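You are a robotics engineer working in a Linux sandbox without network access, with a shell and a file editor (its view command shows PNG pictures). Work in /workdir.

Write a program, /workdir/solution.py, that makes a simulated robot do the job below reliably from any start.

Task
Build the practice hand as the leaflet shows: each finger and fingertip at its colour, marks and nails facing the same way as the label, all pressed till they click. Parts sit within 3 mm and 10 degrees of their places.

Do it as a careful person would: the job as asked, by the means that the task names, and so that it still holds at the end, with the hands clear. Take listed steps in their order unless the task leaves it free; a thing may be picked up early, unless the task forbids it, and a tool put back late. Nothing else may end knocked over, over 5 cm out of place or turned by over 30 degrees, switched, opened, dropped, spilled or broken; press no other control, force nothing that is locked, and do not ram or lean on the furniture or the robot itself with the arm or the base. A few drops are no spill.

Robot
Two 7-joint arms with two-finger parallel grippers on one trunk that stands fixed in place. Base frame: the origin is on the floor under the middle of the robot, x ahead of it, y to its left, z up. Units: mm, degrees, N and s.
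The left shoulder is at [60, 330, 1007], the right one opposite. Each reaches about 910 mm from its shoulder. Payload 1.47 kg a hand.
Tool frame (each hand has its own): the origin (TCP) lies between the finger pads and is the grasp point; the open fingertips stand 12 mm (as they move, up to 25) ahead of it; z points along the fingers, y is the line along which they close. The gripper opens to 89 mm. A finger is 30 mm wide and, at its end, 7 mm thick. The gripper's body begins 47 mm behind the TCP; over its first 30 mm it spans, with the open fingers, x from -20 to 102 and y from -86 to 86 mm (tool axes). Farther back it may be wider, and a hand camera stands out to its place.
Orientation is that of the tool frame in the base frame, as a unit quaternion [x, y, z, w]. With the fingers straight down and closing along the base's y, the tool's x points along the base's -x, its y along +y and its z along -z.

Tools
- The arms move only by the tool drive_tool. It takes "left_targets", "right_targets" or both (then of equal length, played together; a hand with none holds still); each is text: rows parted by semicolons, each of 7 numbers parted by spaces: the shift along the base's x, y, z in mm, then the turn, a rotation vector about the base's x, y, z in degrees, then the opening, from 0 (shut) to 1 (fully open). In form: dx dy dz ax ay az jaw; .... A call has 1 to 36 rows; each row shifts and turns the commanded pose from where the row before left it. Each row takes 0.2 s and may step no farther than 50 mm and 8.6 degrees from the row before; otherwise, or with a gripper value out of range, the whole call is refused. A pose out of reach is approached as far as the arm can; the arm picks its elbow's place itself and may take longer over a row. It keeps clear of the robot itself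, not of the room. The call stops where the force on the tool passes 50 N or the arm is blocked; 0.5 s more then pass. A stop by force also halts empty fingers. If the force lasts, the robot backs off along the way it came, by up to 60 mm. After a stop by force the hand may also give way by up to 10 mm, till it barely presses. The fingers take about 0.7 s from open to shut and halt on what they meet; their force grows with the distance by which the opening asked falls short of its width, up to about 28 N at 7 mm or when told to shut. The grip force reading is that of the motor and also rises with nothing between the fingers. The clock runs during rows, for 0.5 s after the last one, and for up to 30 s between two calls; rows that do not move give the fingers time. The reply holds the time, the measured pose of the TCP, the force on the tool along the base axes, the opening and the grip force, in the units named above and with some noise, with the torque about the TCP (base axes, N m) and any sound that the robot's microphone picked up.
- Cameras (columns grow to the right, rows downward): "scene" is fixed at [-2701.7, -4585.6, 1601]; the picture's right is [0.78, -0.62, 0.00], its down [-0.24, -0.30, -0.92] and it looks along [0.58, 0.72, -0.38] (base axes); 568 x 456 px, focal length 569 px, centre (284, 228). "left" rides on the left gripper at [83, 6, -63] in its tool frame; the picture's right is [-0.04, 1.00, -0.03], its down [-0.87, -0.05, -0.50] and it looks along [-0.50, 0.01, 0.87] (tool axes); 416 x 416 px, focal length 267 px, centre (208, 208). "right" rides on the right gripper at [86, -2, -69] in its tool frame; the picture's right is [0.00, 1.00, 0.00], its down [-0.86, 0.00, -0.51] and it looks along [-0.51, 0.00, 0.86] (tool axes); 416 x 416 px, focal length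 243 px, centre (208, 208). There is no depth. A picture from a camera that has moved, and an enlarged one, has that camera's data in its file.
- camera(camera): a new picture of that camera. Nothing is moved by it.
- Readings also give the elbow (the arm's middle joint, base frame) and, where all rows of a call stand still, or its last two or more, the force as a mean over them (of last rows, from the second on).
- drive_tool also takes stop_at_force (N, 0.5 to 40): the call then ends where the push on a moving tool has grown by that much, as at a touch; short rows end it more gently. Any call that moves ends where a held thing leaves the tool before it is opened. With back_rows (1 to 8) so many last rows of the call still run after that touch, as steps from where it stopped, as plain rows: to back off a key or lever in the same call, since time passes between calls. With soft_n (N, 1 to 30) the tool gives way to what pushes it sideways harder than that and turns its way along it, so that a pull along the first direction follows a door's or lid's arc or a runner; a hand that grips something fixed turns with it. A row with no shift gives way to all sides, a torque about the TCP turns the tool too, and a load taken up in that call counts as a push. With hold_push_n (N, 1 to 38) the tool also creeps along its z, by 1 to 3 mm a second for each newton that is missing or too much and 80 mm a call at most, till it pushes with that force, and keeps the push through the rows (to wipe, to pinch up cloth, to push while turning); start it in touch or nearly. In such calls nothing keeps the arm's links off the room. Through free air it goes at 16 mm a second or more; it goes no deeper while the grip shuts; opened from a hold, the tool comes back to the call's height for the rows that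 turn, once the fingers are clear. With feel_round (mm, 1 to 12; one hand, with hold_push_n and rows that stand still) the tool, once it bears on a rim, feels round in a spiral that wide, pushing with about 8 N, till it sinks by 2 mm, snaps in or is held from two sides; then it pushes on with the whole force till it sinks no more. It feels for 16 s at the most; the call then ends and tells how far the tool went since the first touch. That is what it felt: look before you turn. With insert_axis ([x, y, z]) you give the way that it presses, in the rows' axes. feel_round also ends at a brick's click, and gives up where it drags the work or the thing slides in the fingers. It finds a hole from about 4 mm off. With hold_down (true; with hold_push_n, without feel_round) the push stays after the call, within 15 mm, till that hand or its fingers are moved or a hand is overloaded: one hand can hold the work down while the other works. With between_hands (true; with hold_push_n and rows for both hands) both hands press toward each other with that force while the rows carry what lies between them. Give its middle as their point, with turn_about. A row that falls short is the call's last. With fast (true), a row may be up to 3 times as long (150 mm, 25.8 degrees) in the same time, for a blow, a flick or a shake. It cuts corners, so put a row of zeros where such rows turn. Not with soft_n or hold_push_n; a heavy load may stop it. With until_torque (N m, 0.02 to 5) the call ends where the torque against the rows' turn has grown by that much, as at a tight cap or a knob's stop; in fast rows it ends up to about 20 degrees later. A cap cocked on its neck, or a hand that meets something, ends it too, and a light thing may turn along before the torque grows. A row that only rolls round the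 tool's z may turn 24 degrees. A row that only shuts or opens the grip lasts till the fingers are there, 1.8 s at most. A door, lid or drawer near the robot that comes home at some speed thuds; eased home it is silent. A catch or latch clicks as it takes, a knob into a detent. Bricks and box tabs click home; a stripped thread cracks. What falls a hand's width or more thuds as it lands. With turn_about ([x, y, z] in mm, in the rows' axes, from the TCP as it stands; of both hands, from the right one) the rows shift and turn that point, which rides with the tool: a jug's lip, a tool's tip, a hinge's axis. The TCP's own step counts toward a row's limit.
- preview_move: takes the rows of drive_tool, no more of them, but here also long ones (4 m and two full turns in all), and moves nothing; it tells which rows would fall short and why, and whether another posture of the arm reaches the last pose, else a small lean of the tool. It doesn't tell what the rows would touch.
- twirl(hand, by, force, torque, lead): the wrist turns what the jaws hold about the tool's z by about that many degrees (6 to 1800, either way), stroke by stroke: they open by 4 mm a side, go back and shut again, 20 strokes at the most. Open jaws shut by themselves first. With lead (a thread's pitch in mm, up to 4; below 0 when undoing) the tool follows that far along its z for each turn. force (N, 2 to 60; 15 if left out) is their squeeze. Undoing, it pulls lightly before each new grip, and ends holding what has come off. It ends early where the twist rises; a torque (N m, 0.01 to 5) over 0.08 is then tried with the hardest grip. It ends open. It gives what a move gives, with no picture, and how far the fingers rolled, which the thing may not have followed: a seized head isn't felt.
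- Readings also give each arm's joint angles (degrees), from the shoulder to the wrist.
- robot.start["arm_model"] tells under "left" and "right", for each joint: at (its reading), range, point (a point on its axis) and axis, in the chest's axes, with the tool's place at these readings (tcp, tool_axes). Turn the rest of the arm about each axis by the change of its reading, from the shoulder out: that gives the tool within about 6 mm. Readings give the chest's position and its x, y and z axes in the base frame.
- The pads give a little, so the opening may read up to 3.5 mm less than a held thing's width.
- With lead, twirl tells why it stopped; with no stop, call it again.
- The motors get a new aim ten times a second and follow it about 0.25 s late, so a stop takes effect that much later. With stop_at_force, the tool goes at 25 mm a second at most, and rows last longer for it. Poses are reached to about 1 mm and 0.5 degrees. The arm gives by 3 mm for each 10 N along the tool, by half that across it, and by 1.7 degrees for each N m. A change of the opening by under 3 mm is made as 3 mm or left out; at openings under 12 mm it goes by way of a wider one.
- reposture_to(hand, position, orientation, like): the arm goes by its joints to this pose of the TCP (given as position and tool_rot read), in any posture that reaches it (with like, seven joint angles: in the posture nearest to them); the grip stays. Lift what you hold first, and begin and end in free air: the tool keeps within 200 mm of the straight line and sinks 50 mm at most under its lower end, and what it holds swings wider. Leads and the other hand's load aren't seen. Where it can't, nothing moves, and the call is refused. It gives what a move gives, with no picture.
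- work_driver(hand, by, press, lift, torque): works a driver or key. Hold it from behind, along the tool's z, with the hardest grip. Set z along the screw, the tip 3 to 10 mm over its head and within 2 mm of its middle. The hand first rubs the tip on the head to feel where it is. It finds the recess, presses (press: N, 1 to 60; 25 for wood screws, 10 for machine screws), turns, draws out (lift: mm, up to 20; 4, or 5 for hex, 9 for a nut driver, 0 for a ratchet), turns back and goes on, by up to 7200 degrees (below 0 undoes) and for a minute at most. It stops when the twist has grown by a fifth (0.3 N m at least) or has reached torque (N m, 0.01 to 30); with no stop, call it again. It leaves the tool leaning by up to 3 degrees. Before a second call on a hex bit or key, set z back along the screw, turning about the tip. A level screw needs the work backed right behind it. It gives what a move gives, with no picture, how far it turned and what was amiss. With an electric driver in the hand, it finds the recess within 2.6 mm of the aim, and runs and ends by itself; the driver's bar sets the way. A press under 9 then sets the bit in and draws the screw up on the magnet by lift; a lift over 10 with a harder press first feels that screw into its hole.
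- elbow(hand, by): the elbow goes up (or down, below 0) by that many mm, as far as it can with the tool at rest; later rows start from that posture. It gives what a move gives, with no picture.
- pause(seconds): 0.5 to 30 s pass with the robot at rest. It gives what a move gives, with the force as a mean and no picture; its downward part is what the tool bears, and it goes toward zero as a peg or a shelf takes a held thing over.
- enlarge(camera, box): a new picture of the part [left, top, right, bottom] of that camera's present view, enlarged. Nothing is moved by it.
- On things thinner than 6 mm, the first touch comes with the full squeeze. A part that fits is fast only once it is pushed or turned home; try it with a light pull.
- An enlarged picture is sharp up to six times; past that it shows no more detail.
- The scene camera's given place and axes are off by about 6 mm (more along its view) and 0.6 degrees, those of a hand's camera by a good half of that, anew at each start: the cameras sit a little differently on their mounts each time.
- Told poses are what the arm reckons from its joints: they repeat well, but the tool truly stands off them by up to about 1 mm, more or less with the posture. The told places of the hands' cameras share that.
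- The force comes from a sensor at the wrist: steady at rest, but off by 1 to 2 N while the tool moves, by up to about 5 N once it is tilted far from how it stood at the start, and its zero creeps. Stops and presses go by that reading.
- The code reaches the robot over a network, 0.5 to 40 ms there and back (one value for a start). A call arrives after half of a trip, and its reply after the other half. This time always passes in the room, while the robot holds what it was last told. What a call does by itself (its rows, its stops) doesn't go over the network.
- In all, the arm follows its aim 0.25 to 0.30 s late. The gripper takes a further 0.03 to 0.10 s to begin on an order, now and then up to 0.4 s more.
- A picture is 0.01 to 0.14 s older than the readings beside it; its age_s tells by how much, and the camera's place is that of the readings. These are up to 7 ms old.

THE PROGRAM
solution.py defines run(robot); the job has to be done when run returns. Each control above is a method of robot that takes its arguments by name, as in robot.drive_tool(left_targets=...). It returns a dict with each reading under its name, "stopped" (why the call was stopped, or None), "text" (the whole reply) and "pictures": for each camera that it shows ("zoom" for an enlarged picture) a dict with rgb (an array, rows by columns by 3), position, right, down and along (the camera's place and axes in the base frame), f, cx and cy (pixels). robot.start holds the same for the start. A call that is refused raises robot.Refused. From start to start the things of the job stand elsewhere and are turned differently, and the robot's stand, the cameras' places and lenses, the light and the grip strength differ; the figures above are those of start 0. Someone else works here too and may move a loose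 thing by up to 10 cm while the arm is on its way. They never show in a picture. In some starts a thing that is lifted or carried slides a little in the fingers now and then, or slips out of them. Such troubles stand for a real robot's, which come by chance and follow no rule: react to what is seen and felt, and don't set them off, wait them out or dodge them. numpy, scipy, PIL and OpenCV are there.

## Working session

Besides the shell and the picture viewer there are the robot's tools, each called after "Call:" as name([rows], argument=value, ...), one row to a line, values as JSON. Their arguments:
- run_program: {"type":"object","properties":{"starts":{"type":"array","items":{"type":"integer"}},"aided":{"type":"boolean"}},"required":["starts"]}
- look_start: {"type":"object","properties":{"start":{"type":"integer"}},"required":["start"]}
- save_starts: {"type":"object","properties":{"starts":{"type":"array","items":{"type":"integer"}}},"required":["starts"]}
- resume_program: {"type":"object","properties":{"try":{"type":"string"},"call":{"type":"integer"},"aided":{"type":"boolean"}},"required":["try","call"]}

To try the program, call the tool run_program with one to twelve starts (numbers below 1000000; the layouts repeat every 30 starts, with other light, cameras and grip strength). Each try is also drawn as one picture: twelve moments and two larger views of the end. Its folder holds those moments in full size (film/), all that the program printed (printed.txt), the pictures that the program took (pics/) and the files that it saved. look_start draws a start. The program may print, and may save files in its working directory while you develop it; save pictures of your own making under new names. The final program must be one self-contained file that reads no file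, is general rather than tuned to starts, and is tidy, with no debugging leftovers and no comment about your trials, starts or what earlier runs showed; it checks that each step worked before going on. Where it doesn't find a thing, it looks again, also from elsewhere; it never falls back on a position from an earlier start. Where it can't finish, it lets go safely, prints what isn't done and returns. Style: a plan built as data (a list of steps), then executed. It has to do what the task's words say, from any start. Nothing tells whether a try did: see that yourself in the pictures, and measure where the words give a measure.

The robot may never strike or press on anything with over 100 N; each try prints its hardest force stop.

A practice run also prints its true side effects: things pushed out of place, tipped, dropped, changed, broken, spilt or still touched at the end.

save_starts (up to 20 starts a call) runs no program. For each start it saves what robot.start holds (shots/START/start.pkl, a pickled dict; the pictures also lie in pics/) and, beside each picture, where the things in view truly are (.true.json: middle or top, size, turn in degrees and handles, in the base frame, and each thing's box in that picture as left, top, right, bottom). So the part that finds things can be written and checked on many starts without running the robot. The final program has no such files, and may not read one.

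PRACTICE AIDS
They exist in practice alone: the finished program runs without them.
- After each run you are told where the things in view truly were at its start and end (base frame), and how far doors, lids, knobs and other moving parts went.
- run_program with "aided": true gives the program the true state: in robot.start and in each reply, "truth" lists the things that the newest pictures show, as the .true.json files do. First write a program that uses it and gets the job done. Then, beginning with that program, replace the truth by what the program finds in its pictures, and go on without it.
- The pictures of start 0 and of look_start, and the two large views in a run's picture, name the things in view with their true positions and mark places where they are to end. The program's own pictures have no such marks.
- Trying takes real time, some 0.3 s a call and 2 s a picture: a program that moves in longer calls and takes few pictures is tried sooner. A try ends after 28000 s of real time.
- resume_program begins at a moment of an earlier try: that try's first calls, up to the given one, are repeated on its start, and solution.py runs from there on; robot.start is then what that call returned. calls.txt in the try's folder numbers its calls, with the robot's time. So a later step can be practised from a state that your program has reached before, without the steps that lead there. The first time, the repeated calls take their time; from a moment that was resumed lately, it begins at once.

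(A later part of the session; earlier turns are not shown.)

```bash
cd /workdir && ls && wc -l src/*.py && cat src/m_build.py
```

```text
dev
pics
runs
shots
solution.py
src
start0
  195 src/a_geom.py
   62 src/b_views.py
   92 src/c_shapes.py
  105 src/c_things.py
   79 src/d_render.py
  133 src/e_fit.py
   89 src/f_calib.py
  141 src/g_find.py
  200 src/h_scene.py
   65 src/i_room.py
  190 src/j_plan.py
   90 src/k_arms.py
  131 src/l_look.py
  305 src/m_build.py
 1877 total


# ---------------------------------------------------------------- taking, inserting and pressing

TRIES = 20
EASY_REACH = 660


class Builder(Explorer):

    def __init__(self, robot):
        super().__init__(robot)
        self.stand_drawn_by = np.zeros(3)

    def fit_part(self, name):
        """Brings a part to its place and presses it home, coming back from setbacks."""
        part, setbacks = self.scene.things[name], 0
        for _ in range(TRIES):
            try:
                if part.pose is None:
                    self.hunt(part, part.home[:3, 3])
                if not self.hold:
                    self.take(part, whim=setbacks / 2)
                if self.hold:
                    self.deliver(part)
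            except Setback as setback:
                print(f'{name}: {setback}')
                setbacks += 1
                self.recover()
            if part.fitted:
                return
        raise Lost(f'the {name} would not go home')

    def recover(self):
        """Gets the busy hand clear, and finds what has left its grip."""
        side = self.busy
        self.arms.slide(side, within_reach(side, shifted(self.arms.tool(side), 20 * UP)), 5, stop_at_force=15)
        try:
            self.check_hold()
        except Setback:
            part, self.scene.held, self.hold = self.scene.held, None, None
            self.hunt(part, self.arms.tool(side)[:3, 3])

    def take(self, part, whim):
        arms, scene = self.arms, self.scene
        side, grip, room = self.line_up(part, whim)
        T = part.pose @ grip.pose
        arms.set_jaw(side, room.widest(T, grip.width))
        self.lower_round(side, T, grip, room)
        if not 0.6 * grip.width < arms.set_jaw(side, 0) < grip.width + 6:
            arms.set_jaw(side, room.widest(T, grip.width))
            raise Setback('the grip missed it')
        scene.held, self.hold = part, Hold(side, Grip(invert(part.pose) @ arms.tool(side), arms.opening(side)))
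        self.measure(self.look_at_load(), sag=0.6)
        if arms.shift(side, 15 * UP, 4, stop_at_force=14) and apart(part.pose, part.home)[0] < 2:
            self.let_go(part.home)
            part.fitted = True
        else:
            arms.shift(side, 25 * UP, 10)
            self.check_hold()

    def line_up(self, part, whim):
        """Hovers over the part till a fresh look bears out the chosen grip."""
        arms, scene, seen = self.arms, self.scene, False
        for _ in range(6):
            route = Route(scene, part, 0 if seen else whim)
            if not route.exists():
                self.make_way(part)
                raise Setback('there was no room to take it')
            side, grip = route.first_grip({side: arms.tool(side) for side in SIDES})
            T = part.pose @ grip.pose
            top = place(part.pose, part.hull)[:, 2].max() - point(T, 25 * UP)[2]
            hover = within_reach(side, shifted(T, (top + 20 + part.shape.radius / 2) * UP))
            if seen and side == self.busy and max(apart(arms.tool(side), hover)) < 25:
                arms.slide(side, hover, 5, stop_at_force=6)
                return side, grip, route.room
            arms.jaw[side] = min(grip.width + 40, FULL_OPENING)
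            self.travel(side, hover)
            seen = scene.confirm(part, [self.look(side, around(part.middle, part.shape.radius + 22))])
            if not seen:
                self.hunt(part, part.middle)
        raise Setback('it does not keep still')

    def lower_round(self, side, T, grip, room):
        """Lowers the open pads round a part. Where they are to end just over the ground, they feel for it."""
        arms = self.arms
        gap = room.headroom(T, grip.width, grip.width + 5) + (finger_reach(arms.jaw[side]) - finger_reach(grip.width)) * T[2, 2]
        touch = self.feel_down(side, T, beyond=gap + 2.5 if gap < 4 else 0)
        if touch is not None and touch + gap > 4:
            raise Setback('the pads met something on their way down')
        arms.slide(side, T if touch is None else shifted(T, (touch + gap) * UP), 2, still=1)

    def feel_down(self, side, T, beyond, slow=6):
        """Lowers the tool to that pose and so far beyond. Tells how high over the pose it touched, if it did."""
        arms, start = self.arms, self.arms.commanded(side)
        heights = np.minimum([30, slow, -beyond], start[2, 3] - T[2, 3])
        stops = [start, *shifted(T, heights[:, None] * UP)]
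        if arms.drive(side, [P for A, B, step in zip(stops, stops[1:], (5, 5, 1.5)) for P in glide(side, A, B, step)], stop_at_force=3.5):
            return arms.tool(side)[2, 3] - T[2, 3]

    def look_at_load(self, *more):
        side = self.hold.side
        return self.look(side, np.vstack([place(self.arms.tool(side), self.load(side) * 1.2), *more]))

    def measure(self, view, sag=3):
        """Notes how the held part sits in the pads. One view does not tell a sag from a shift, so the likely sag is given."""
        scene, hold, expected = self.scene, self.hold, view.load[0].pose
        T, score = scene.settle(scene.held, expected, [view], scene.covers(scene.held, [view]), (sag, 1, 1, 8, 8, 4),
                                axes(view.tool[:3, 1], UP), trust=0.025)
        if score > 0.25:
            hold.grip, view.load[0].pose = replace(hold.grip, pose=invert(T) @ view.tool), T

    def deliver(self, part):
        """Takes the held part to its next stop."""
        scene, clicks = self.scene, self.arms.clicks
        kind, stop = Route(scene, part).next_stop(self.hold.side, self.hold.grip, self.hold.shunned)
        if kind in ('start', 'spot'):
            return self.set_down(stop)
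        base = part.base if kind == 'home' else scene.things[kind]
        seat = invert(base.pose) @ stop
        if not self.insert(base, seat, force=10 if kind == 'home' else 6):
            self.hold.shunned += (kind,)
            raise Setback('it would not go in')
        if kind != 'home':
            self.let_go(base.pose @ seat)
            return scene.confirm(part, self.look_around(part.middle, 60, 2))
        self.press(clicks)
        self.let_go(part.home)
        part.fitted = self.arms.clicks > clicks
        if not part.fitted:
            raise Setback('it did not click')

    def set_down(self, stop):
        side, planned = self.hold.side, self.hold.grip.pose
        self.travel(side, shifted(stop @ planned, 30 * UP))
        self.measure(self.look_at_load())
        if max(apart(planned, self.hold.grip.pose)) > 8:
            raise Setback('it has shifted in the grip')
        touch = self.feel_down(side, stop @ self.hold.grip.pose, beyond=8, slow=10)
        self.check_hold()
        if touch is not None and touch > 12:
            self.scene.note_clutter(stop[:3, 3])
            raise Setback('its place is taken')
        self.let_go(stop)

    def insert(self, base, seat, force):
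        """Puts the held part into a seat on the base, with no more than that force. Tells whether it went in."""
        arms, scene, hold, part = self.arms, self.scene, self.hold, self.scene.held
        whole = scene.whole() if base.fitted else base

        def tool_at(height, spin=0):
            return shifted(base.pose @ seat @ spun(spin) @ hold.grip.pose, height * UP)

        planned = tool_at(0)
        self.travel(hold.side, tool_at(part.depth + 60))
        afar = self.look(hold.side, around(point(base.pose, seat[:3, 3]), 110))
        if not scene.confirm(whole, [afar], CONFIRMED - 0.05):
            self.hunt(whole, whole.middle)
        if max(apart(planned, tool_at(0))) > 8:
            raise Setback(f'the {whole.name} has moved')
        self.travel(hold.side, tool_at(part.depth + 14))
        for spin in (0, 0, 6, -6):
            near = self.look_at_load(around(point(base.pose, seat[:3, 3]), 30 if part.round else 65))
            self.measure(near)
            scene.refine(whole, base, [near, afar])
            if max(apart(planned, tool_at(0))) > 10:
                raise Setback('it has shifted in the grip')
            arms.slide(hold.side, tool_at(part.depth + 5, spin), 3, stop_at_force=6)
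            self.feel_down(hold.side, tool_at(0, spin), beyond=2, slow=30)
            if self.work_in(tool_at(0), force):
                return True
            arms.shift(hold.side, (tool_at(part.depth + 12) - arms.tool(hold.side))[2, 3] * UP, 3)

    def work_in(self, seated, force):
        """Pushes, and then feels round, till the held part has left the rim. Tells whether it has."""
        arms, side, depth = self.arms, self.hold.side, self.scene.held.depth
        touch, clicks = (arms.tool(side) - seated)[2, 3], arms.clicks
        if touch < depth / 2:
            return True
        for search in (False, True):
            if search:
                arms.drive(side, hold_push_n=force, feel_round=5, insert_axis=[0, 0, -1])
            arms.drive(side, still=14, hold_push_n=force, soft_n=1, insert_axis=[0, 0, -1])
            self.check_hold()
            if arms.clicks > clicks or (arms.tool(side) - seated)[2, 3] < max(0.72 * depth, min(touch - 3, depth)):
                return True

    def press(self, clicks):
        """Presses harder and harder till the part clicks, or slides in the pads."""
        arms, side = self.arms, self.hold.side
        lowest = (self.scene.held.home @ self.hold.grip.pose)[2, 3] - 4
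        for force in (16, 25, 32, 38):
            if arms.clicks == clicks and arms.tool(side)[2, 3] > lowest:
                arms.drive(side, still=12, hold_push_n=force, soft_n=2, insert_axis=[0, 0, -1])

    def let_go(self, T):
        """Leaves the held part at that pose, and draws the hand clear of it."""
        arms, scene, part, side = self.arms, self.scene, self.scene.held, self.hold.side
        tool = arms.tool(side)
        arms.set_jaw(side, Room(scene.relief()).widest(tool, self.hold.grip.width))
        part.pose, scene.held, self.hold = T, None, None
        if part.kind == 'palm':
            arms.shift(side, -60 * tool[:3, 2], 10, still=1)
        else:
            arms.shift(side, (place(T, part.hull)[:, 2].max() + 15 - point(tool, 25 * UP)[2]) * UP, 10, still=1)

    def push(self, thing, shifts):
        """Pushes a thing along the table by the first of these shifts that there is room for. Tells how far it went."""
        arms, scene, before = self.arms, self.scene, thing.middle
        for by in shifts:
            if stroke := push_stroke(scene, thing, by):
                side, start, end = stroke
                arms.jaw[side] = 0
                self.travel(side, shifted(start, 35 * UP))
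                touch = self.feel_down(side, start, beyond=0)
                if touch is None or touch < 3:
                    arms.slide(side, shifted(end, (0 if touch is None else touch + 1) * UP), 4, stop_at_force=25)
                    scene.put(thing, shifted(thing.pose, by + (arms.tool(side) - end)[:3, 3] * [1, 1, 0]))
                    arms.shift(side, -12 * unit(by), 4, stop_at_force=10)
                arms.shift(side, 30 * UP, 5, stop_at_force=10)
                self.hunt(scene.whole() if thing.fitted else thing, thing.middle)
                break
        return thing.middle - before

    def make_way(self, part):
        """Where no grip takes the part home: looks afresh, then draws the stand nearer or pushes the part aside."""
        scene = self.scene

        def helps(by):
            before, part.pose = part.pose, shifted(part.pose, by)
            exists, part.pose = Route(scene, part).exists(), before
            return exists

        for view in self.look_around(part.middle, 170, 4):
            scene.carve(view)
        self.hunt(part, part.middle)
        self.draw_stand_near()
        if not helps(0):
            thing = scene.things['rack'] if part.upright and part.round else part
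            shifts = [by for by in RANDOM.permutation(free_shifts(scene, thing, 20)) if norm(by) > 12]
            self.push(thing, chain(filter(helps, shifts[:20]), shifts * (thing is part)))

    def draw_stand_near(self):
        """Pushes the stand toward the robot, if the hand's places lie beyond easy reach."""
        stand = self.scene.things['stand']
        for _ in range(3):
            shifts = np.vstack([np.zeros(3), free_shifts(self.scene, stand, 90)])
            lack = np.maximum(reach_to(place(stand.pose, list(SOCKETS.values())) + shifts[:, None]).max(1) - EASY_REACH, 0)
            order = np.argsort(lack + norm(shifts) / 4)
            self.stand_drawn_by += self.push(stand, shifts[order][lack[order] < lack[0] - 9][:40])

    def put_stand_back(self):
        stand = self.scene.things['stand']
        for _ in range(3):
            if norm(self.stand_drawn_by) > 25:
                shifts = free_shifts(self.scene, stand, 90)
                left = norm(self.stand_drawn_by + shifts)
                order = np.argsort(left)
                self.stand_drawn_by += self.push(stand, shifts[order][left[order] < norm(self.stand_drawn_by) - 10][:80])

    def inspect(self):
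        """Looks at the finished hand from three sides."""
        scene = self.scene
        views = self.look_around(scene.whole().middle, 130, 3, tilt=45)
        scene.confirm(scene.whole(), views)
        for part in scene.members(scene.things['stand'])[1:]:
            T, score = scene.settle(part, part.home, views, scene.covers(part, views), trust=0.05)
            distance, angle = apart(T, part.home)
            if score < CONFIRMED / 2 or distance > 3 or angle > 10:
                print(f'The {part.name} clicked, but it does not look right in its place.')

    def withdraw(self):
        """Puts down what is still held, and takes the hands clear."""
        if self.hold:
            with suppress(Setback):
                self.set_down(self.scene.held.pose)
        if self.busy:
            with suppress(Setback):
                self.travel(self.busy, PARKED[self.busy])


# ---------------------------------------------------------------- the job

ORDER = ('teal', 'yellow', 'red', 'pink', 'purple')
PLAN = [
    ('survey',),
    ('find_parts',),
    ('draw_stand_near',),
    ('fit_part', 'palm'),
    *(('fit_part', f'{colour} finger') for colour in ORDER),
    *(('fit_part', f'{colour} tip') for colour in ORDER),
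    ('put_stand_back',),
    ('inspect',),
]


def run(robot):
    builder = Builder(robot)
    for number, (step, *arguments) in enumerate(PLAN):
        try:
            getattr(builder, step)(*arguments)
        except (Lost, Setback, robot.Refused) as trouble:
            print(f'Stopped: {trouble}. Not done:', ', '.join(' '.join(step).replace('_', ' ') for step in PLAN[number:]))
            break
    builder.withdraw()
```

```bash
cd /workdir && cat src/j_plan.py src/k_arms.py
```

```text
# ---------------------------------------------------------------- how to hold a part, and where to change the hold

EYE, SIGHT = (85, 0, -66), np.linspace(0.12, 0.8, 12)[:, None]


@dataclass
class Grip:
    """The tool's pose in a part's frame, the part's width between the pads, and what speaks against this hold."""
    pose: np.ndarray
    width: float
    cost: float = 0


def side_grips(width, span, spins, leans, depths, lows):
    """Holds across a part's axis, which the pads must cover somewhere within the span.

    The tool is spun about that axis and leans from it. Its pads reach so low, and some depth past the axis."""
    spin, lean, depth, low = lattice(spins, leans, depths, lows).T
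    R, reach = turn(lean[:, None] * EY) @ TOOL_DOWN, finger_reach(width)
    pad_end = np.column_stack([15 * abs(R[:, 0, 0]) - depth, 0 * depth, low - 15 * R[:, 2, 0]])
    poses = spun(spin) @ pose(pad_end - reach * R[:, :, 2], R)
    x, _, z = np.moveaxis(place(invert(poses), lattice([0], [0], np.arange(*span))), -1, 0)
    covered = ramp(np.min([15 - abs(x), reach - z, z - reach + 38], 0), -1, 3).sum(1)
    return [Grip(T @ flip, width, 6 / length) for flip in spun([0, 180]) for T, length in zip(poses, covered) if length > 2.5]


def grips(part):
    """Holds for the part when it stands, the usual ones for it as it lies now, and further ones for tight places."""
    up, further = bearing(part.pose[2, :3]), []
    if part.kind == 'palm':
        standing = side_grips(29, (84, 112), (0, 180), (0, 8, 16, 25, 35), [20], [88])
        lying = [grip for lean, depth in product((45, 52, 60, 75, 90, 105, 120), (3, 7, 11))
                 for grip in side_grips(56, (0, 26), [90 * np.sign(up)], [lean], [depth], [below_flare(lean, depth)])]
    else:
        length = 17 if part.kind == 'tip' else part.shape.high[2] - 9
        lows = (1.5, 6) if part.kind == 'tip' else (length - 24, length - 11)
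        standing = side_grips(17, (0, length), range(0, 360, 15), (0, 10, 20, 32), (15, 7), lows)
        lows = (1.5, length - 8) + ((-1, -3) if part.kind == 'tip' else (length / 2 - 7, length - 18))
        lying = side_grips(17, (0, length), [up], (30, 37, 45, 52, 60), (6.5, 4), lows)
        further = side_grips(17, (0, length), up + np.arange(-18, 19, 9), (30, 37, 45, 52, 60, *range(70, 151, 10)),
                             (6.5, 4), np.arange(-22.5, length - 4, 4))
        ends = part.shape.low[2], part.shape.high[2]
        further += [Grip(spun(up + lean, np.mean(ends) * UP) @ pose((finger_reach(np.ptp(ends)) - depth, aside, 0), axes(-EX, sign * EY)),
                         np.ptp(ends), 4 - depth / 5 + abs(aside) / 10)
                    for lean, depth, aside, sign in product((0, 20, -20, 35, -35), (6, 3), (0, 9, -9), (1, -1))]

    def clears_body(grip):
        points = place(invert(grip.pose), part.hull)[:, None]
        return not np.all((points > BODY[:, 0] - 3) & (points < BODY[:, 1] + 3), -1).any()

    return [list(filter(clears_body, group)) for group in ((standing, [], []) if part.upright else (standing, lying, further))]


def below_flare(lean, depth):
    """How low the pads must reach on the palm's wrist for their upper edge to stay below its flare."""
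    lean = np.radians(lean)
    return 29 - 30 * np.sin(lean) - max(0, (8 + depth) / np.tan(lean))


def free_spots(scene, room, radius, count=7):
    """Places near the stand that are level within that radius and have the most room around them."""
    grid = zone_grid(1, 0)
    grid[..., 2] = room.relief
    level = (cv2.morphologyEx(room.relief, cv2.MORPH_GRADIENT, disc(1)) < 1) & (scene.inland > 0)
    low = room.relief < scene.table + BOARD_THICKNESS + 1
    level, low = (cv2.distanceTransform(area.astype(np.uint8), cv2.DIST_L2, 3)[::5, ::5] for area in (level & low, low))
    grid, inland = grid[::5, ::5], scene.inland[::5, ::5]
    merit = (np.minimum(low, 70) - norm(grid - scene.things['stand'].middle) / 12 - abs(reach_to(grid) - 560) / 5
             - np.maximum(110 - inland, 0) / 2 - 1000 * ((level < radius) | (inland < 50)))
    spots = []
    while len(spots) < count and merit.max() > -500:
        spots.append(grid[np.unravel_index(merit.argmax(), merit.shape)])
        merit[norm(grid - spots[-1]) < 70] = -1000
    return spots


class Route:
    """The cheapest ways for a part from where it is to its home, with stops at which the hold is changed."""

    def __init__(self, scene, part, whim=0):
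        self.part, self.room = part, Room(scene.relief([part]))
        self.kinds, stops = zip(('start', part.pose), ('home', part.home), *self.stopovers(scene))
        self.stops = np.array(stops)
        self.drop = np.array([kind == 'spot' for kind in self.kinds]) * (9 if part.kind == 'palm' else 3.5)
        standing, lying, further = grips(part)
        many = 400 if part.kind == 'finger' else 100
        self.grips = lying + self.best(standing, 1, many) + (self.best(further, 0, 120) if lying else self.best(standing, 0, many))
        self.put, self.take = self.costs(self.grips)
        self.take += whim * RANDOM.random(self.take.shape[1:])
        self.toll = 3 + norm(self.stops[:, :3, 3] - part.home[:3, 3]) / 500 + whim * RANDOM.random(len(stops))
        self.toll += 12 * np.equal(self.kinds, 'palm')
        self.toll[:2] = 30, 0
        self.rest = np.where(np.arange(len(stops)) == 1, 0, 1000.0)
        for _ in range(4):
            self.onward = (self.put + self.rest[:, None, None]).min(0)
            self.rest = np.minimum(self.rest, self.toll + (self.take + self.onward).min((1, 2), initial=np.inf))

    def stopovers(self, scene):
        part, rests = self.part, []
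        if not part.upright:
            R = turn(-bearing(part.pose[:3, 2]) * UP) @ part.pose[:3, :3]
            rests.append(axes(EX, R[:, 0]) if part.round else R)
        if part.kind != 'finger':
            rests.append(np.eye(3))
        outline = part.shape.corners[::7, 0]
        for R, spot in product(rests, free_spots(scene, self.room, 42 if part.kind == 'palm' else 18)):
            T = spun(range(0, 360, 30), spot) @ pose(-R @ (0, 0, part.shape.middle[2]), R)
            T = shifted(T, -scene.gap(part, T)[:, None] * UP)
            yield from (('spot', stop) for stop in T[self.room.above(place(T, outline), 9) > -0.5])
        if part.kind == 'finger':
            for name, holes in ('rack', RACK_HOLES), ('palm', sorted(set(SOCKETS.values()) - {part.seat})):
                T = np.array([scene.things[name].pose @ spun(spin, hole) for hole, spin in product(holes, (0, 180))])
                yield from ((name, stop) for stop in T[self.room.above(T[:, None, :3, 3], 11) > -3])

    def best(self, grips, stop, count):
        """So many grips that are cheap at this stop, with the tool turned in as many ways as may be."""
        cost = self.costs(grips, [stop])[1, 0].min(1)
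        grips = [grips[k] for k in np.argsort(cost) if cost[k] < np.inf]
        rank = crowding(9.1 * np.reshape([grip.pose[:3, 1:3] for grip in grips], (-1, 6)) + 10.5)
        return [grips[k] for k in np.argsort(np.sort(cost)[:len(rank)] + rank / 2)[:count]]

    def costs(self, grips, stops=slice(None)):
        """What it costs to put the part down, and to take it up: at each stop, with each grip, by each hand."""
        tools = self.stops[stops, None] @ np.reshape([grip.pose for grip in grips], (-1, 4, 4))
        widths, own = np.reshape([(grip.width, grip.cost) for grip in grips], (-1, 2)).T
        lean = np.degrees(np.arccos(-tools[..., 2, 2].clip(-1, 1)))
        cost = np.full((2, *lean.shape, 2), np.inf)
        for width in set(widths):
            stop, grip = np.nonzero((widths == width) & (lean < 66) & (abs(tools[..., 2, 1]) < 0.35))
            if not len(stop):
                continue
            T, drop, at_home = tools[stop, grip], self.drop[stops][stop], np.array(self.kinds)[stops][stop] == 'home'
            tight, roomy = (self.room.headroom(T, width, width + 5, more) - 0.5 for more in (0, 3))
            base = own[grip] + (lean[stop, grip] / 50)**2 + at_home * lean[stop, grip] / 5
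            base += np.maximum(-tight, 0) / 5 + 1.5 * (roomy < np.minimum(tight, 0) - 1)
            sights = point(T, EYE)[:, None] * SIGHT + self.stops[stops][stop, None, :3, 3] * (1 - SIGHT)
            base += 1.5 * (self.room.above(sights, 4) < -12)
            base = np.where([tight < -drop, tight < 0], np.inf, base)
            for k, side in enumerate(SIDES):
                ease = np.minimum(posture(side, T).ease(), posture(side, shifted(T, 30 * UP)).ease())
                ease[self.room.arm_headroom(side, T) < 0] = -1
                cost[:, stop, grip, k] = base + np.where(ease < 0, np.inf, 2 * np.exp(-abs(ease) / 20))
        return cost

    def exists(self):
        return (self.take[0] + self.onward).min(initial=np.inf) < 1000

    def first_grip(self, tools):
        """The hand and the grip to begin with. Of equals, that is best which a tool is nearest to."""
        totals = self.take[0] + self.onward
        for (g, grip), (k, side) in product(enumerate(self.grips), enumerate(SIDES)):
            distance, angle = apart(tools[side], self.stops[0] @ grip.pose)
            totals[g, k] += min(angle / 20, 1.5) if distance < 150 else 1.5
        g, k = np.unravel_index(totals.argmin(), totals.shape)
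        return SIDES[k], self.grips[g]

    def next_stop(self, side, grip, shunned):
        """The kind and the pose of the stop to go to with this hold."""
        totals = self.costs([grip])[0, :, 0, SIDES.index(side)] + self.rest + 20 * np.isin(self.kinds, shunned)
        return self.kinds[totals.argmin()], self.stops[totals.argmin()]


# ---------------------------------------------------------------- how to push a thing along the table

def free_shifts(scene, thing, longest):
    """The level shifts that take the thing neither into another one nor to the table's edge."""
    shifts = heading(np.arange(0.0, 360, 10))[:, None] * np.arange(5, longest + 1, 5)[:, None]
    points = place(thing.pose, thing.shape.corners[::3, 0])
    room = Room(scene.relief([other for other in scene.known() if other.round and not other.upright] + scene.members(thing)))
    moved = points + shifts[:, :, None]
    free = (room.above(moved, 1) > min(room.above(points, 1), 0) - 3) & (scene.inland[cells(moved)].min(-1) > 25)
    return shifts[np.minimum.accumulate(free, 1)]


def push_stroke(scene, thing, by):
    """The hand whose shut pads can push the thing by that much, and the two ends of its stroke; or None."""
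    hull, way, strokes = place(thing.pose, thing.hull), unit(by), {}
    crowded, cleared = Room(scene.relief()), Room(scene.relief(scene.members(thing)))
    rear = np.append(thing.middle[:2], hull[:, 2].min()) + way * ((hull - thing.middle) @ way).min()
    for side, yaw, lean in product(SIDES, range(0, 360, 90), (0, 10, 20, 30)):
        R = turn(lean * unit(np.cross(rear - SHOULDER[side], UP))) @ turn((bearing(way) + yaw) * UP) @ TOOL_DOWN
        touching = rear - way * (9 if yaw % 180 else 15) - finger_reach(0) * R[:, 2]
        path = pose(touching + way * np.linspace(-16, norm(by), 20)[:, None], R)
        rise = 2 - min(cleared.headroom(path, 0, 0, 1).min(), crowded.headroom(path[0], 0, 0, 3), crowded.above(place(path[0], hull_points(BODY, 14)), 22))
        path = shifted(path, rise * UP)
        if rise < 16 and posture(side, shifted(path, 40 * UP)).ease().min() > 0 and crowded.arm_headroom(side, path).min() > 0:
            strokes[rise + lean / 10 + abs(twist(side, path[0])) / 200] = side, path[0], path[-1]
    return strokes[min(strokes)] if strokes else None


# ---------------------------------------------------------------- driving the arms

class Setback(Exception):
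    """Something went otherwise than planned; a new look and a new try may mend it."""


class Lost(Exception):
    """The job cannot go on."""


class Arms:
    """The robot's controls, in terms of poses."""

    def __init__(self, robot):
        self.robot, self.reading = robot, robot.start
        self.jaw = {side: self.opening(side) for side in SIDES}
        self.lens = {side: View(robot.start['pictures'][side]) for side in SIDES}
        self.mount = {side: invert(self.tool(side)) @ self.lens[side].told for side in SIDES}
        self.correction = dict.fromkeys(SIDES, np.eye(4))
        self.aim, self.clicks = {side: self.tool(side) for side in SIDES}, 0

    def tool(self, side):
        return pose(self.reading[f'{side}_position'], Rotation.from_quat(self.reading[f'{side}_tool_rot']).as_matrix())

    def opening(self, side):
        return self.reading[f'{side}_opening']

    def commanded(self, side):
        """The pose from which the next rows count. The tool comes to rest a little off it."""
        aim, tool = self.aim[side], self.tool(side)
        return halfway(aim, tool) if max(apart(aim, tool)) < 1.3 else tool

    def drive(self, side, poses=(), still=2, **options):
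        """Runs through the poses, a row each, and then stands still for some rows. Tells why it stopped, if it did."""
        poses = list(poses)
        poses += [poses[-1] if poses else self.commanded(side)] * still
        while poses:
            track = np.array([self.commanded(side)] + poses[:34])
            turns = rotvec(track[1:, :3, :3] @ track[:-1, :3, :3].swapaxes(1, 2))
            rows = np.column_stack([np.diff(track[:, :3, 3], axis=0), turns])
            parts = int(max(norm(rows[0, :3]) / 49, norm(turns[0]) / 8.5)) + 1
            if parts > 3:
                return 'off its way'
            rows = [rows[0] / parts] * parts + list(rows[1:])
            text = ';'.join(' '.join(f'{value:.3f}' for value in (*row, self.jaw[side] / FULL_OPENING)) for row in rows)
            self.reading = self.robot.drive_tool(**{f'{side}_targets': text}, **options)
            self.aim[side] = track[-1]
            self.clicks += any('heard' in line and 'snap' in line for line in self.reading['text'].splitlines())
            if self.reading['stopped']:
                return self.reading['stopped']
            del poses[:34]

    def slide(self, side, goal, step, **options):
        return self.drive(side, glide(side, self.tool(side), goal, step), **options)

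    def shift(self, side, by, step, **options):
        return self.slide(side, shifted(self.tool(side), by), step, **options)

    def set_jaw(self, side, opening):
        self.jaw[side] = min(opening, FULL_OPENING)
        self.drive(side, still=3)
        return self.opening(side)

    def unwind(self, side, T=None):
        """Brings the arm into its usual elbow-up posture, at that pose or where it is."""
        T = self.tool(side) if T is None else T
        joints = posture(side, T).joints[0]
        if abs(joints - self.reading[f'{side}_joint angles']).max() > 40:
            with suppress(self.robot.Refused):
                self.reading = self.robot.reposture_to(hand=side, position=T[:3, 3].tolist(), like=joints.tolist(),
                                                       orientation=Rotation.from_matrix(T[:3, :3]).as_quat().tolist())

    def aimed(self, side, target, distance, azimuth, tilt, yaw):
        """The tool's pose from which its camera has the target in the open part of its picture."""
        sight = heading(azimuth) * np.sin(np.radians(tilt)) - UP * np.cos(np.radians(tilt))
        R = axes(sight, heading(yaw)) @ axes(self.mount[side][:3, :3] @ (0, -0.21, 1), EX).T
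        return pose(target - sight * distance - R @ self.mount[side][:3, 3], R)

    def picture(self, side, points=None):
        """A view from that hand's camera, enlarged to these points if any are given."""
        lens = self.lens[side]
        lens.camera = self.tool(side) @ self.mount[side] @ self.correction[side]
        at = np.array([(0, 0), lens.size]) if points is None else np.clip(lens.project(points), 0, lens.size)
        half = int(np.clip(np.ptp(at, axis=0).max(), lens.size[0] / 6, lens.size[0]) / 2)
        middle = np.clip((at.min(0) + at.max(0)) / 2, half, lens.size - half).astype(int)
        reply = self.robot.enlarge(camera=side, box=np.append(middle - half, middle + half).tolist())
        picture = reply['pictures']['zoom']
        return View(picture, side, camera_pose(picture) @ invert(self.mount[side]), self.opening(side), self.correction[side])
```

```bash
cd /workdir && cat src/l_look.py dev/wrap.py dev/mk.sh
```

```text
# ---------------------------------------------------------------- getting about and looking

ROUGH_TABLE = 760
PARKED = {side: pose((330, 420 * np.sign(SHOULDER[side][1]), 1120), TOOL_DOWN) for side in SIDES}
# Views over all that the arms reach: x and y looked at, distance, bearing and tilt of the look, yaw of the tool.
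LOOKOUTS = {'left': [(660, 40, 440, -45, 18, 45), (620, 200, 440, -100, 12, -95),
                     (680, 330, 450, 60, 20, 0), (660, 400, 440, 0, 10, 70)],
            'right': [(660, -300, 350, 60, 18, 0), (680, -130, 350, -60, 18, 75),
                      (660, -20, 350, 45, 18, -60), (640, -220, 350, 0, 5, -30)]}


@dataclass
class Hold:
    """A part in a hand, and the kinds of stop that it failed to get into with this grip."""
    side: str
    grip: Grip
    shunned: tuple = ()


def around(centre, radius):
    return centre + radius * unit(lattice(*[(-1, 0, 1)] * 3))


class Explorer:
    """Moves one arm at a time clear of everything, and keeps the scene up to date."""

    def __init__(self, robot):
        self.arms = Arms(robot)
        self.scene = self.hold = self.busy = None
        self.white = {}

    def survey(self):
        arms, views = self.arms, []
        for side in SIDES:
            arms.jaw[side] = FULL_OPENING
            arms.shift(side, (PARKED[side] - arms.tool(side))[2, 3] * UP, 40)
            arms.unwind(side, PARKED[side])
            arms.slide(side, PARKED[side], 40)
        for side in SIDES:
            own = []
            for x, y, *look in LOOKOUTS[side]:
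                arms.slide(side, within_reach(side, arms.aimed(side, np.array([x, y, ROUGH_TABLE]), *look)), 40)
                own.append(arms.picture(side))
            arms.slide(side, PARKED[side], 40)
            self.white[side] = table_colour(own, ROUGH_TABLE)
            views += [classified(view, self.white[side], ROUGH_TABLE) for view in own]
        arms.correction, table = calibrate(views, ROUGH_TABLE)
        self.scene = Scene(table)
        self.scene.take_in(views)

    def load(self, side):
        """Points on what that hand holds, in the tool's frame."""
        if self.hold and self.hold.side == side:
            return place(invert(self.hold.grip.pose), self.scene.held.shape.corners[::7, 0])
        return np.zeros((1, 3))

    def travel(self, side, goal, room=None):
        """Takes the tool over everything to that pose, once the other arm is out of the way."""
        arms, room = self.arms, room or Room(self.scene.relief())
        if self.busy == OTHER[side]:
            self.travel(self.busy, PARKED[self.busy], room)
            arms.unwind(self.busy)
        self.busy, goal = side, within_reach(side, goal)
        start, opening = arms.tool(side), arms.opening(side)
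        openings = sorted([opening, opening if self.hold else arms.jaw[side]])
        ways = [room.way(side, [start, *vias, goal], openings, self.load(side)) for vias in ([], [drawn_in(side, start), drawn_in(side, goal)])]
        way = max(ways, key=lambda way: min(posture(side, way).ease().min(), -3))
        stopped = arms.drive(side, [*glide(side, start, way[0], 20), *(T for A, B in zip([way[0], *way], way) for T in glide(side, A, B, 30)),
                                    way[-1], *glide(side, way[-1], goal, 10)])
        self.check_hold()
        if stopped or max(apart(arms.tool(side), goal)) > 12:
            raise Setback(f'the {side} arm did not get there ({stopped})')

    def check_hold(self):
        if self.hold and self.arms.opening(self.hold.side) < self.hold.grip.width - 6:
            raise Setback(f'the {self.scene.held.name} is no longer in the grip')

    def look(self, side, points):
        view = classified(self.arms.picture(side, points), self.white[side], self.scene.table)
        if self.hold:
            view.load = [replace(self.scene.held, pose=view.tool @ invert(self.hold.grip.pose))]
        return view

    def look_around(self, centre, radius, count, tilt=27):
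        """Views of a place from several sides."""
        side = self.hold.side if self.hold else min(SIDES, key=lambda side: norm(centre - SHOULDER[side]) - 60 * (side == self.busy))
        azimuth, yaw, distance = lattice(range(0, 360, 20), range(0, 360, 20), (280, 360, 440)).T
        tools, room = self.arms.aimed(side, centre, distance[:, None], azimuth, tilt, yaw), Room(self.scene.relief())
        eyes = point(tools, self.arms.mount[side][:3, 3])
        sights = eyes[:, None] + (centre - eyes)[:, None] * np.linspace(0, 0.6, 25)[:, None]
        clear = np.min([posture(side, tools).ease(), room.headroom(tools, FULL_OPENING, FULL_OPENING, 11) - 25,
                        room.arm_headroom(side, tools), room.above(place(tools, self.load(side)), 14) - 20, room.above(sights, 14)], 0)
        cost, views = 10 * np.maximum(-clear, 0) + norm(lean_and_yaw(tools)[0]) + distance / 3, []
        if not self.hold:
            self.arms.jaw[side] = FULL_OPENING
        for _ in range(count):
            k = np.argmin(cost + abs(twist(side, tools) - twist(side, self.arms.tool(side))) / 5)
            self.travel(side, tools[k], room)
            views.append(self.look(side, around(centre, radius)))
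            cost += 2 * np.maximum(100 - abs((azimuth - azimuth[k] + 180) % 360 - 180), 0)
        return views

    def hunt(self, thing, centre):
        """Looks for a thing around a point, and then all over the table."""
        scene = self.scene
        spots = zone_grid(170, scene.table).reshape(-1, 3)
        spots = sorted(spots[scene.at_hand(spots)], key=lambda spot: norm(spot - centre))
        for spot in [np.append(centre[:2], scene.table)] + spots:
            with suppress(Setback):
                views = self.look_around(spot, 110 + thing.shape.radius, 3)
                if thing.pose is not None and scene.confirm(thing, views, FOUND) or scene.find(thing, views):
                    return
        raise Lost(f'the {thing.name} is nowhere to be seen')

    def find_parts(self):
        scene = self.scene
        rack = scene.things['rack']
        for thing in rack, scene.things['stand'], scene.things['palm']:
            if thing.pose is None:
                self.hunt(thing, np.append(ZONE.mean(0), scene.table))
        views = [view for x in (-105, 105) for view in self.look_around(point(rack.pose, (x, 0, 0)), 155, 3)]
        parts = [thing for thing in scene.things.values() if thing.round]
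        for part in parts + parts:
            scene.find(part, views)
        scene.confirm(rack, views)
        for part in parts:
            if part.pose is None:
                with suppress(Lost):
                    self.hunt(part, rack.middle)


# ================= DEV WRAPPER
import pickle, time, traceback, os
np.set_printoptions(precision=1,suppress=True,linewidth=200)
Arms.force=lambda s,side: np.array(s.reading[side+'_wrist_force'])
_L=open('log.txt','w'); _B=[None]; _N=[0,0]
def log(*a): print('%5.0f c%d'%(_B[0].arms.reading['t'],_N[1]),*a,file=_L,flush=True)
def _p(T): return 'None' if T is None else '%s z%s yaw%.0f'%(T[:3,3],(T[:3,2]*100).round().astype(int),bearing(T[:3,0]))
def _d(A,B): D=invert(A)@B; return 'd%s r%s'%(D[:3,3],rotvec(D[:3,:3]))
def _wrap(cls,name,after=None,before=None):
    f=getattr(cls,name)
    def g(self,*a,**k):
        b=before(self,*a,**k) if before else None
        r=f(self,*a,**k)
        if after: after(self,r,b,*a,**k)
        return r
    g.__name__=name; setattr(cls,name,g)
class _Count:
    def __init__(s,r): s.r=r; s.start=r.start; s.Refused=r.Refused
    def __getattr__(s,n):
        def g(**k):
            r=getattr(s.r,n)(**k); _N[1]+=1
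            h=[l for l in r['text'].splitlines() if 'heard' in l or 'reach' in l]
            if h: log('   !',str(h)[:200])
            if n=='enlarge': _T.clear(); _T.update({t['name']:t for t in (r.get('truth') or []) if isinstance(t,dict) and 'name' in t})
            if n=='drive_tool' and r['stopped'] and k.get('stop_at_force')!=3.5: log('   STOP',k.get('stop_at_force'),r['stopped'][:150])
            return r
        return g
_T={}
_TN={'rack':'pink parts board','stand':'practice hand stand','palm':'plastic palm','red finger':'plastic thumb','yellow finger':'plastic index finger','teal finger':'plastic long finger','purple finger':'plastic ring finger','pink finger':'plastic little finger',**{c+' tip':c+' fingertip' for c in COLOURS}}
def _err(th,T):
    t=_T.get(_TN.get(th.name))
    try: return '' if t is None or T is None or th.kind=='stand' else 'err%s'%(point(T,th.shape.middle)-t['centre']).round().astype(int)
    except Exception: return ''
def _init(self,r,b,robot): _B[0]=self; self.arms.robot=_Count(robot)
_wrap(Explorer,'__init__',_init)
def _state():
    B=_B[0]; S=B.scene
    return dict(table=S.table,things={n:(t.pose,t.fitted) for n,t in S.things.items()},held=S.held and S.held.name,hold=B.hold and (B.hold.side,B.hold.grip.pose,B.hold.grip.width),
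        clutter=S.clutter.astype(np.int16),inland=(S.inland[0,0],S.inland[100,0],S.inland[0,100]),white=B.white,correction=B.arms.correction,mount=B.arms.mount,busy=B.busy,call=_N[1],jaw=B.arms.jaw,
        lens={s:(v.f,v.centre) for s,v in B.arms.lens.items()})
def _pic(self,v,b,*a):
    _N[0]+=1; v.n=_N[0]
    d=dict(side=v.side,tool=v.tool,opening=v.opening,pic=dict(rgb=v.rgb,f=v.f,cx=v.centre[0]+.5,cy=v.centre[1]+.5,position=v.told[:3,3],along=v.told[:3,2],right=v.told[:3,0]))
    d['truth']=dict(_T)
    if _B[0].scene: d['state']=_state()
    pickle.dump(d,open('v%03d.pkl'%v.n,'wb'))
_wrap(Arms,'picture',_pic)
_wrap(Scene,'accept',lambda s,r,b,th,T,q,l: log('  see v%d'%_N[0],th.name,'%.2f'%q,'' if r else 'REJECTED',_d(b,T) if b is not None and T is not None else _p(T),_err(th,T)),lambda s,th,T,q,l: th.pose)
_wrap(Scene,'settle',lambda s,r,b,th,T,*a,**k: th is s.held and log('  inhand v%d %.2f'%(_N[0],r[1]),_d(T,r[0]),_err(th,r[0])))
_wrap(Scene,'refine',lambda s,r,b,w,base,v: log('  refine',base.name,_d(b,base.pose)),lambda s,w,base,v: base.pose)
def _lean(T): return 'lean %.0f'%norm(lean_and_yaw(T)[0])
_wrap(Route,'first_grip',lambda s,r,b,*a: log(' grip',r[0],'w%.0f'%r[1].width,_lean(s.stops[0]@r[1].pose),'twist %.0f'%twist(r[0],s.stops[0]@r[1].pose),'padend',point(r[1].pose,25*UP),'total %.1f'%(s.take[0]+s.onward).min()))
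_wrap(Route,'next_stop',lambda s,r,b,side,g,*a: log(' next',r[0],_p(r[1]),_lean(r[1]@g.pose),'twist %.0f'%twist(side,r[1]@g.pose),'cam','low' if (r[1]@g.pose)[2,0]<0 else 'high'))
_wrap(Builder,'feel_down',lambda s,r,b,side,T,**k: log('  feel',None if r is None else round(r,1),k,'off',(s.arms.tool(side)-T)[:3,3],'F',s.arms.force(side)))
_wrap(Arms,'set_jaw',lambda s,r,b,side,o: log('  jaw %.0f -> %.1f'%(o,r),'F',s.force(side)))
_wrap(Arms,'drive',lambda s,r,b,side,*a,**k: ('hold_push_n' in k or r and 'stop_at_force' not in k) and log('  push',k.get('hold_push_n'),r or '','moved',(s.tool(side)-b)[:3,3],'%.1fdeg'%apart(b,s.tool(side))[1],'F',s.force(side),'op',s.opening(side)),lambda s,side,*a,**k: s.tool(side))
_wrap(Explorer,'hunt',None,lambda s,th,c: log(' HUNT',th.name,c))
_wrap(Builder,'fit_part',lambda s,r,b,n: log('DONE',n),lambda s,n: (log('PART',n),pickle.dump(_state(),open('s_%s.pkl'%n.replace(' ','_'),'wb'))))
_wrap(Builder,'push',lambda s,r,b,th,sh: r.any() and log(' PUSHED',th.name,r))
_wrap(Setback,'__init__',lambda s,r,b,m: log('SETBACK',m))
_run=run
def run(robot):
    t=time.time()
    try: _run(robot)
    except Exception: print(traceback.format_exc()[-900:])
    print('real %.0fs cpu %.0fs'%(time.time()-t,time.process_time()))
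#!/bin/bash
cd /workdir; cat src/*.py dev/wrap.py "$@" > solution.py; python3 -m pyflakes solution.py 2>/dev/null | head; python3 -c "import ast;ast.parse(open('/workdir/solution.py').read())"
```

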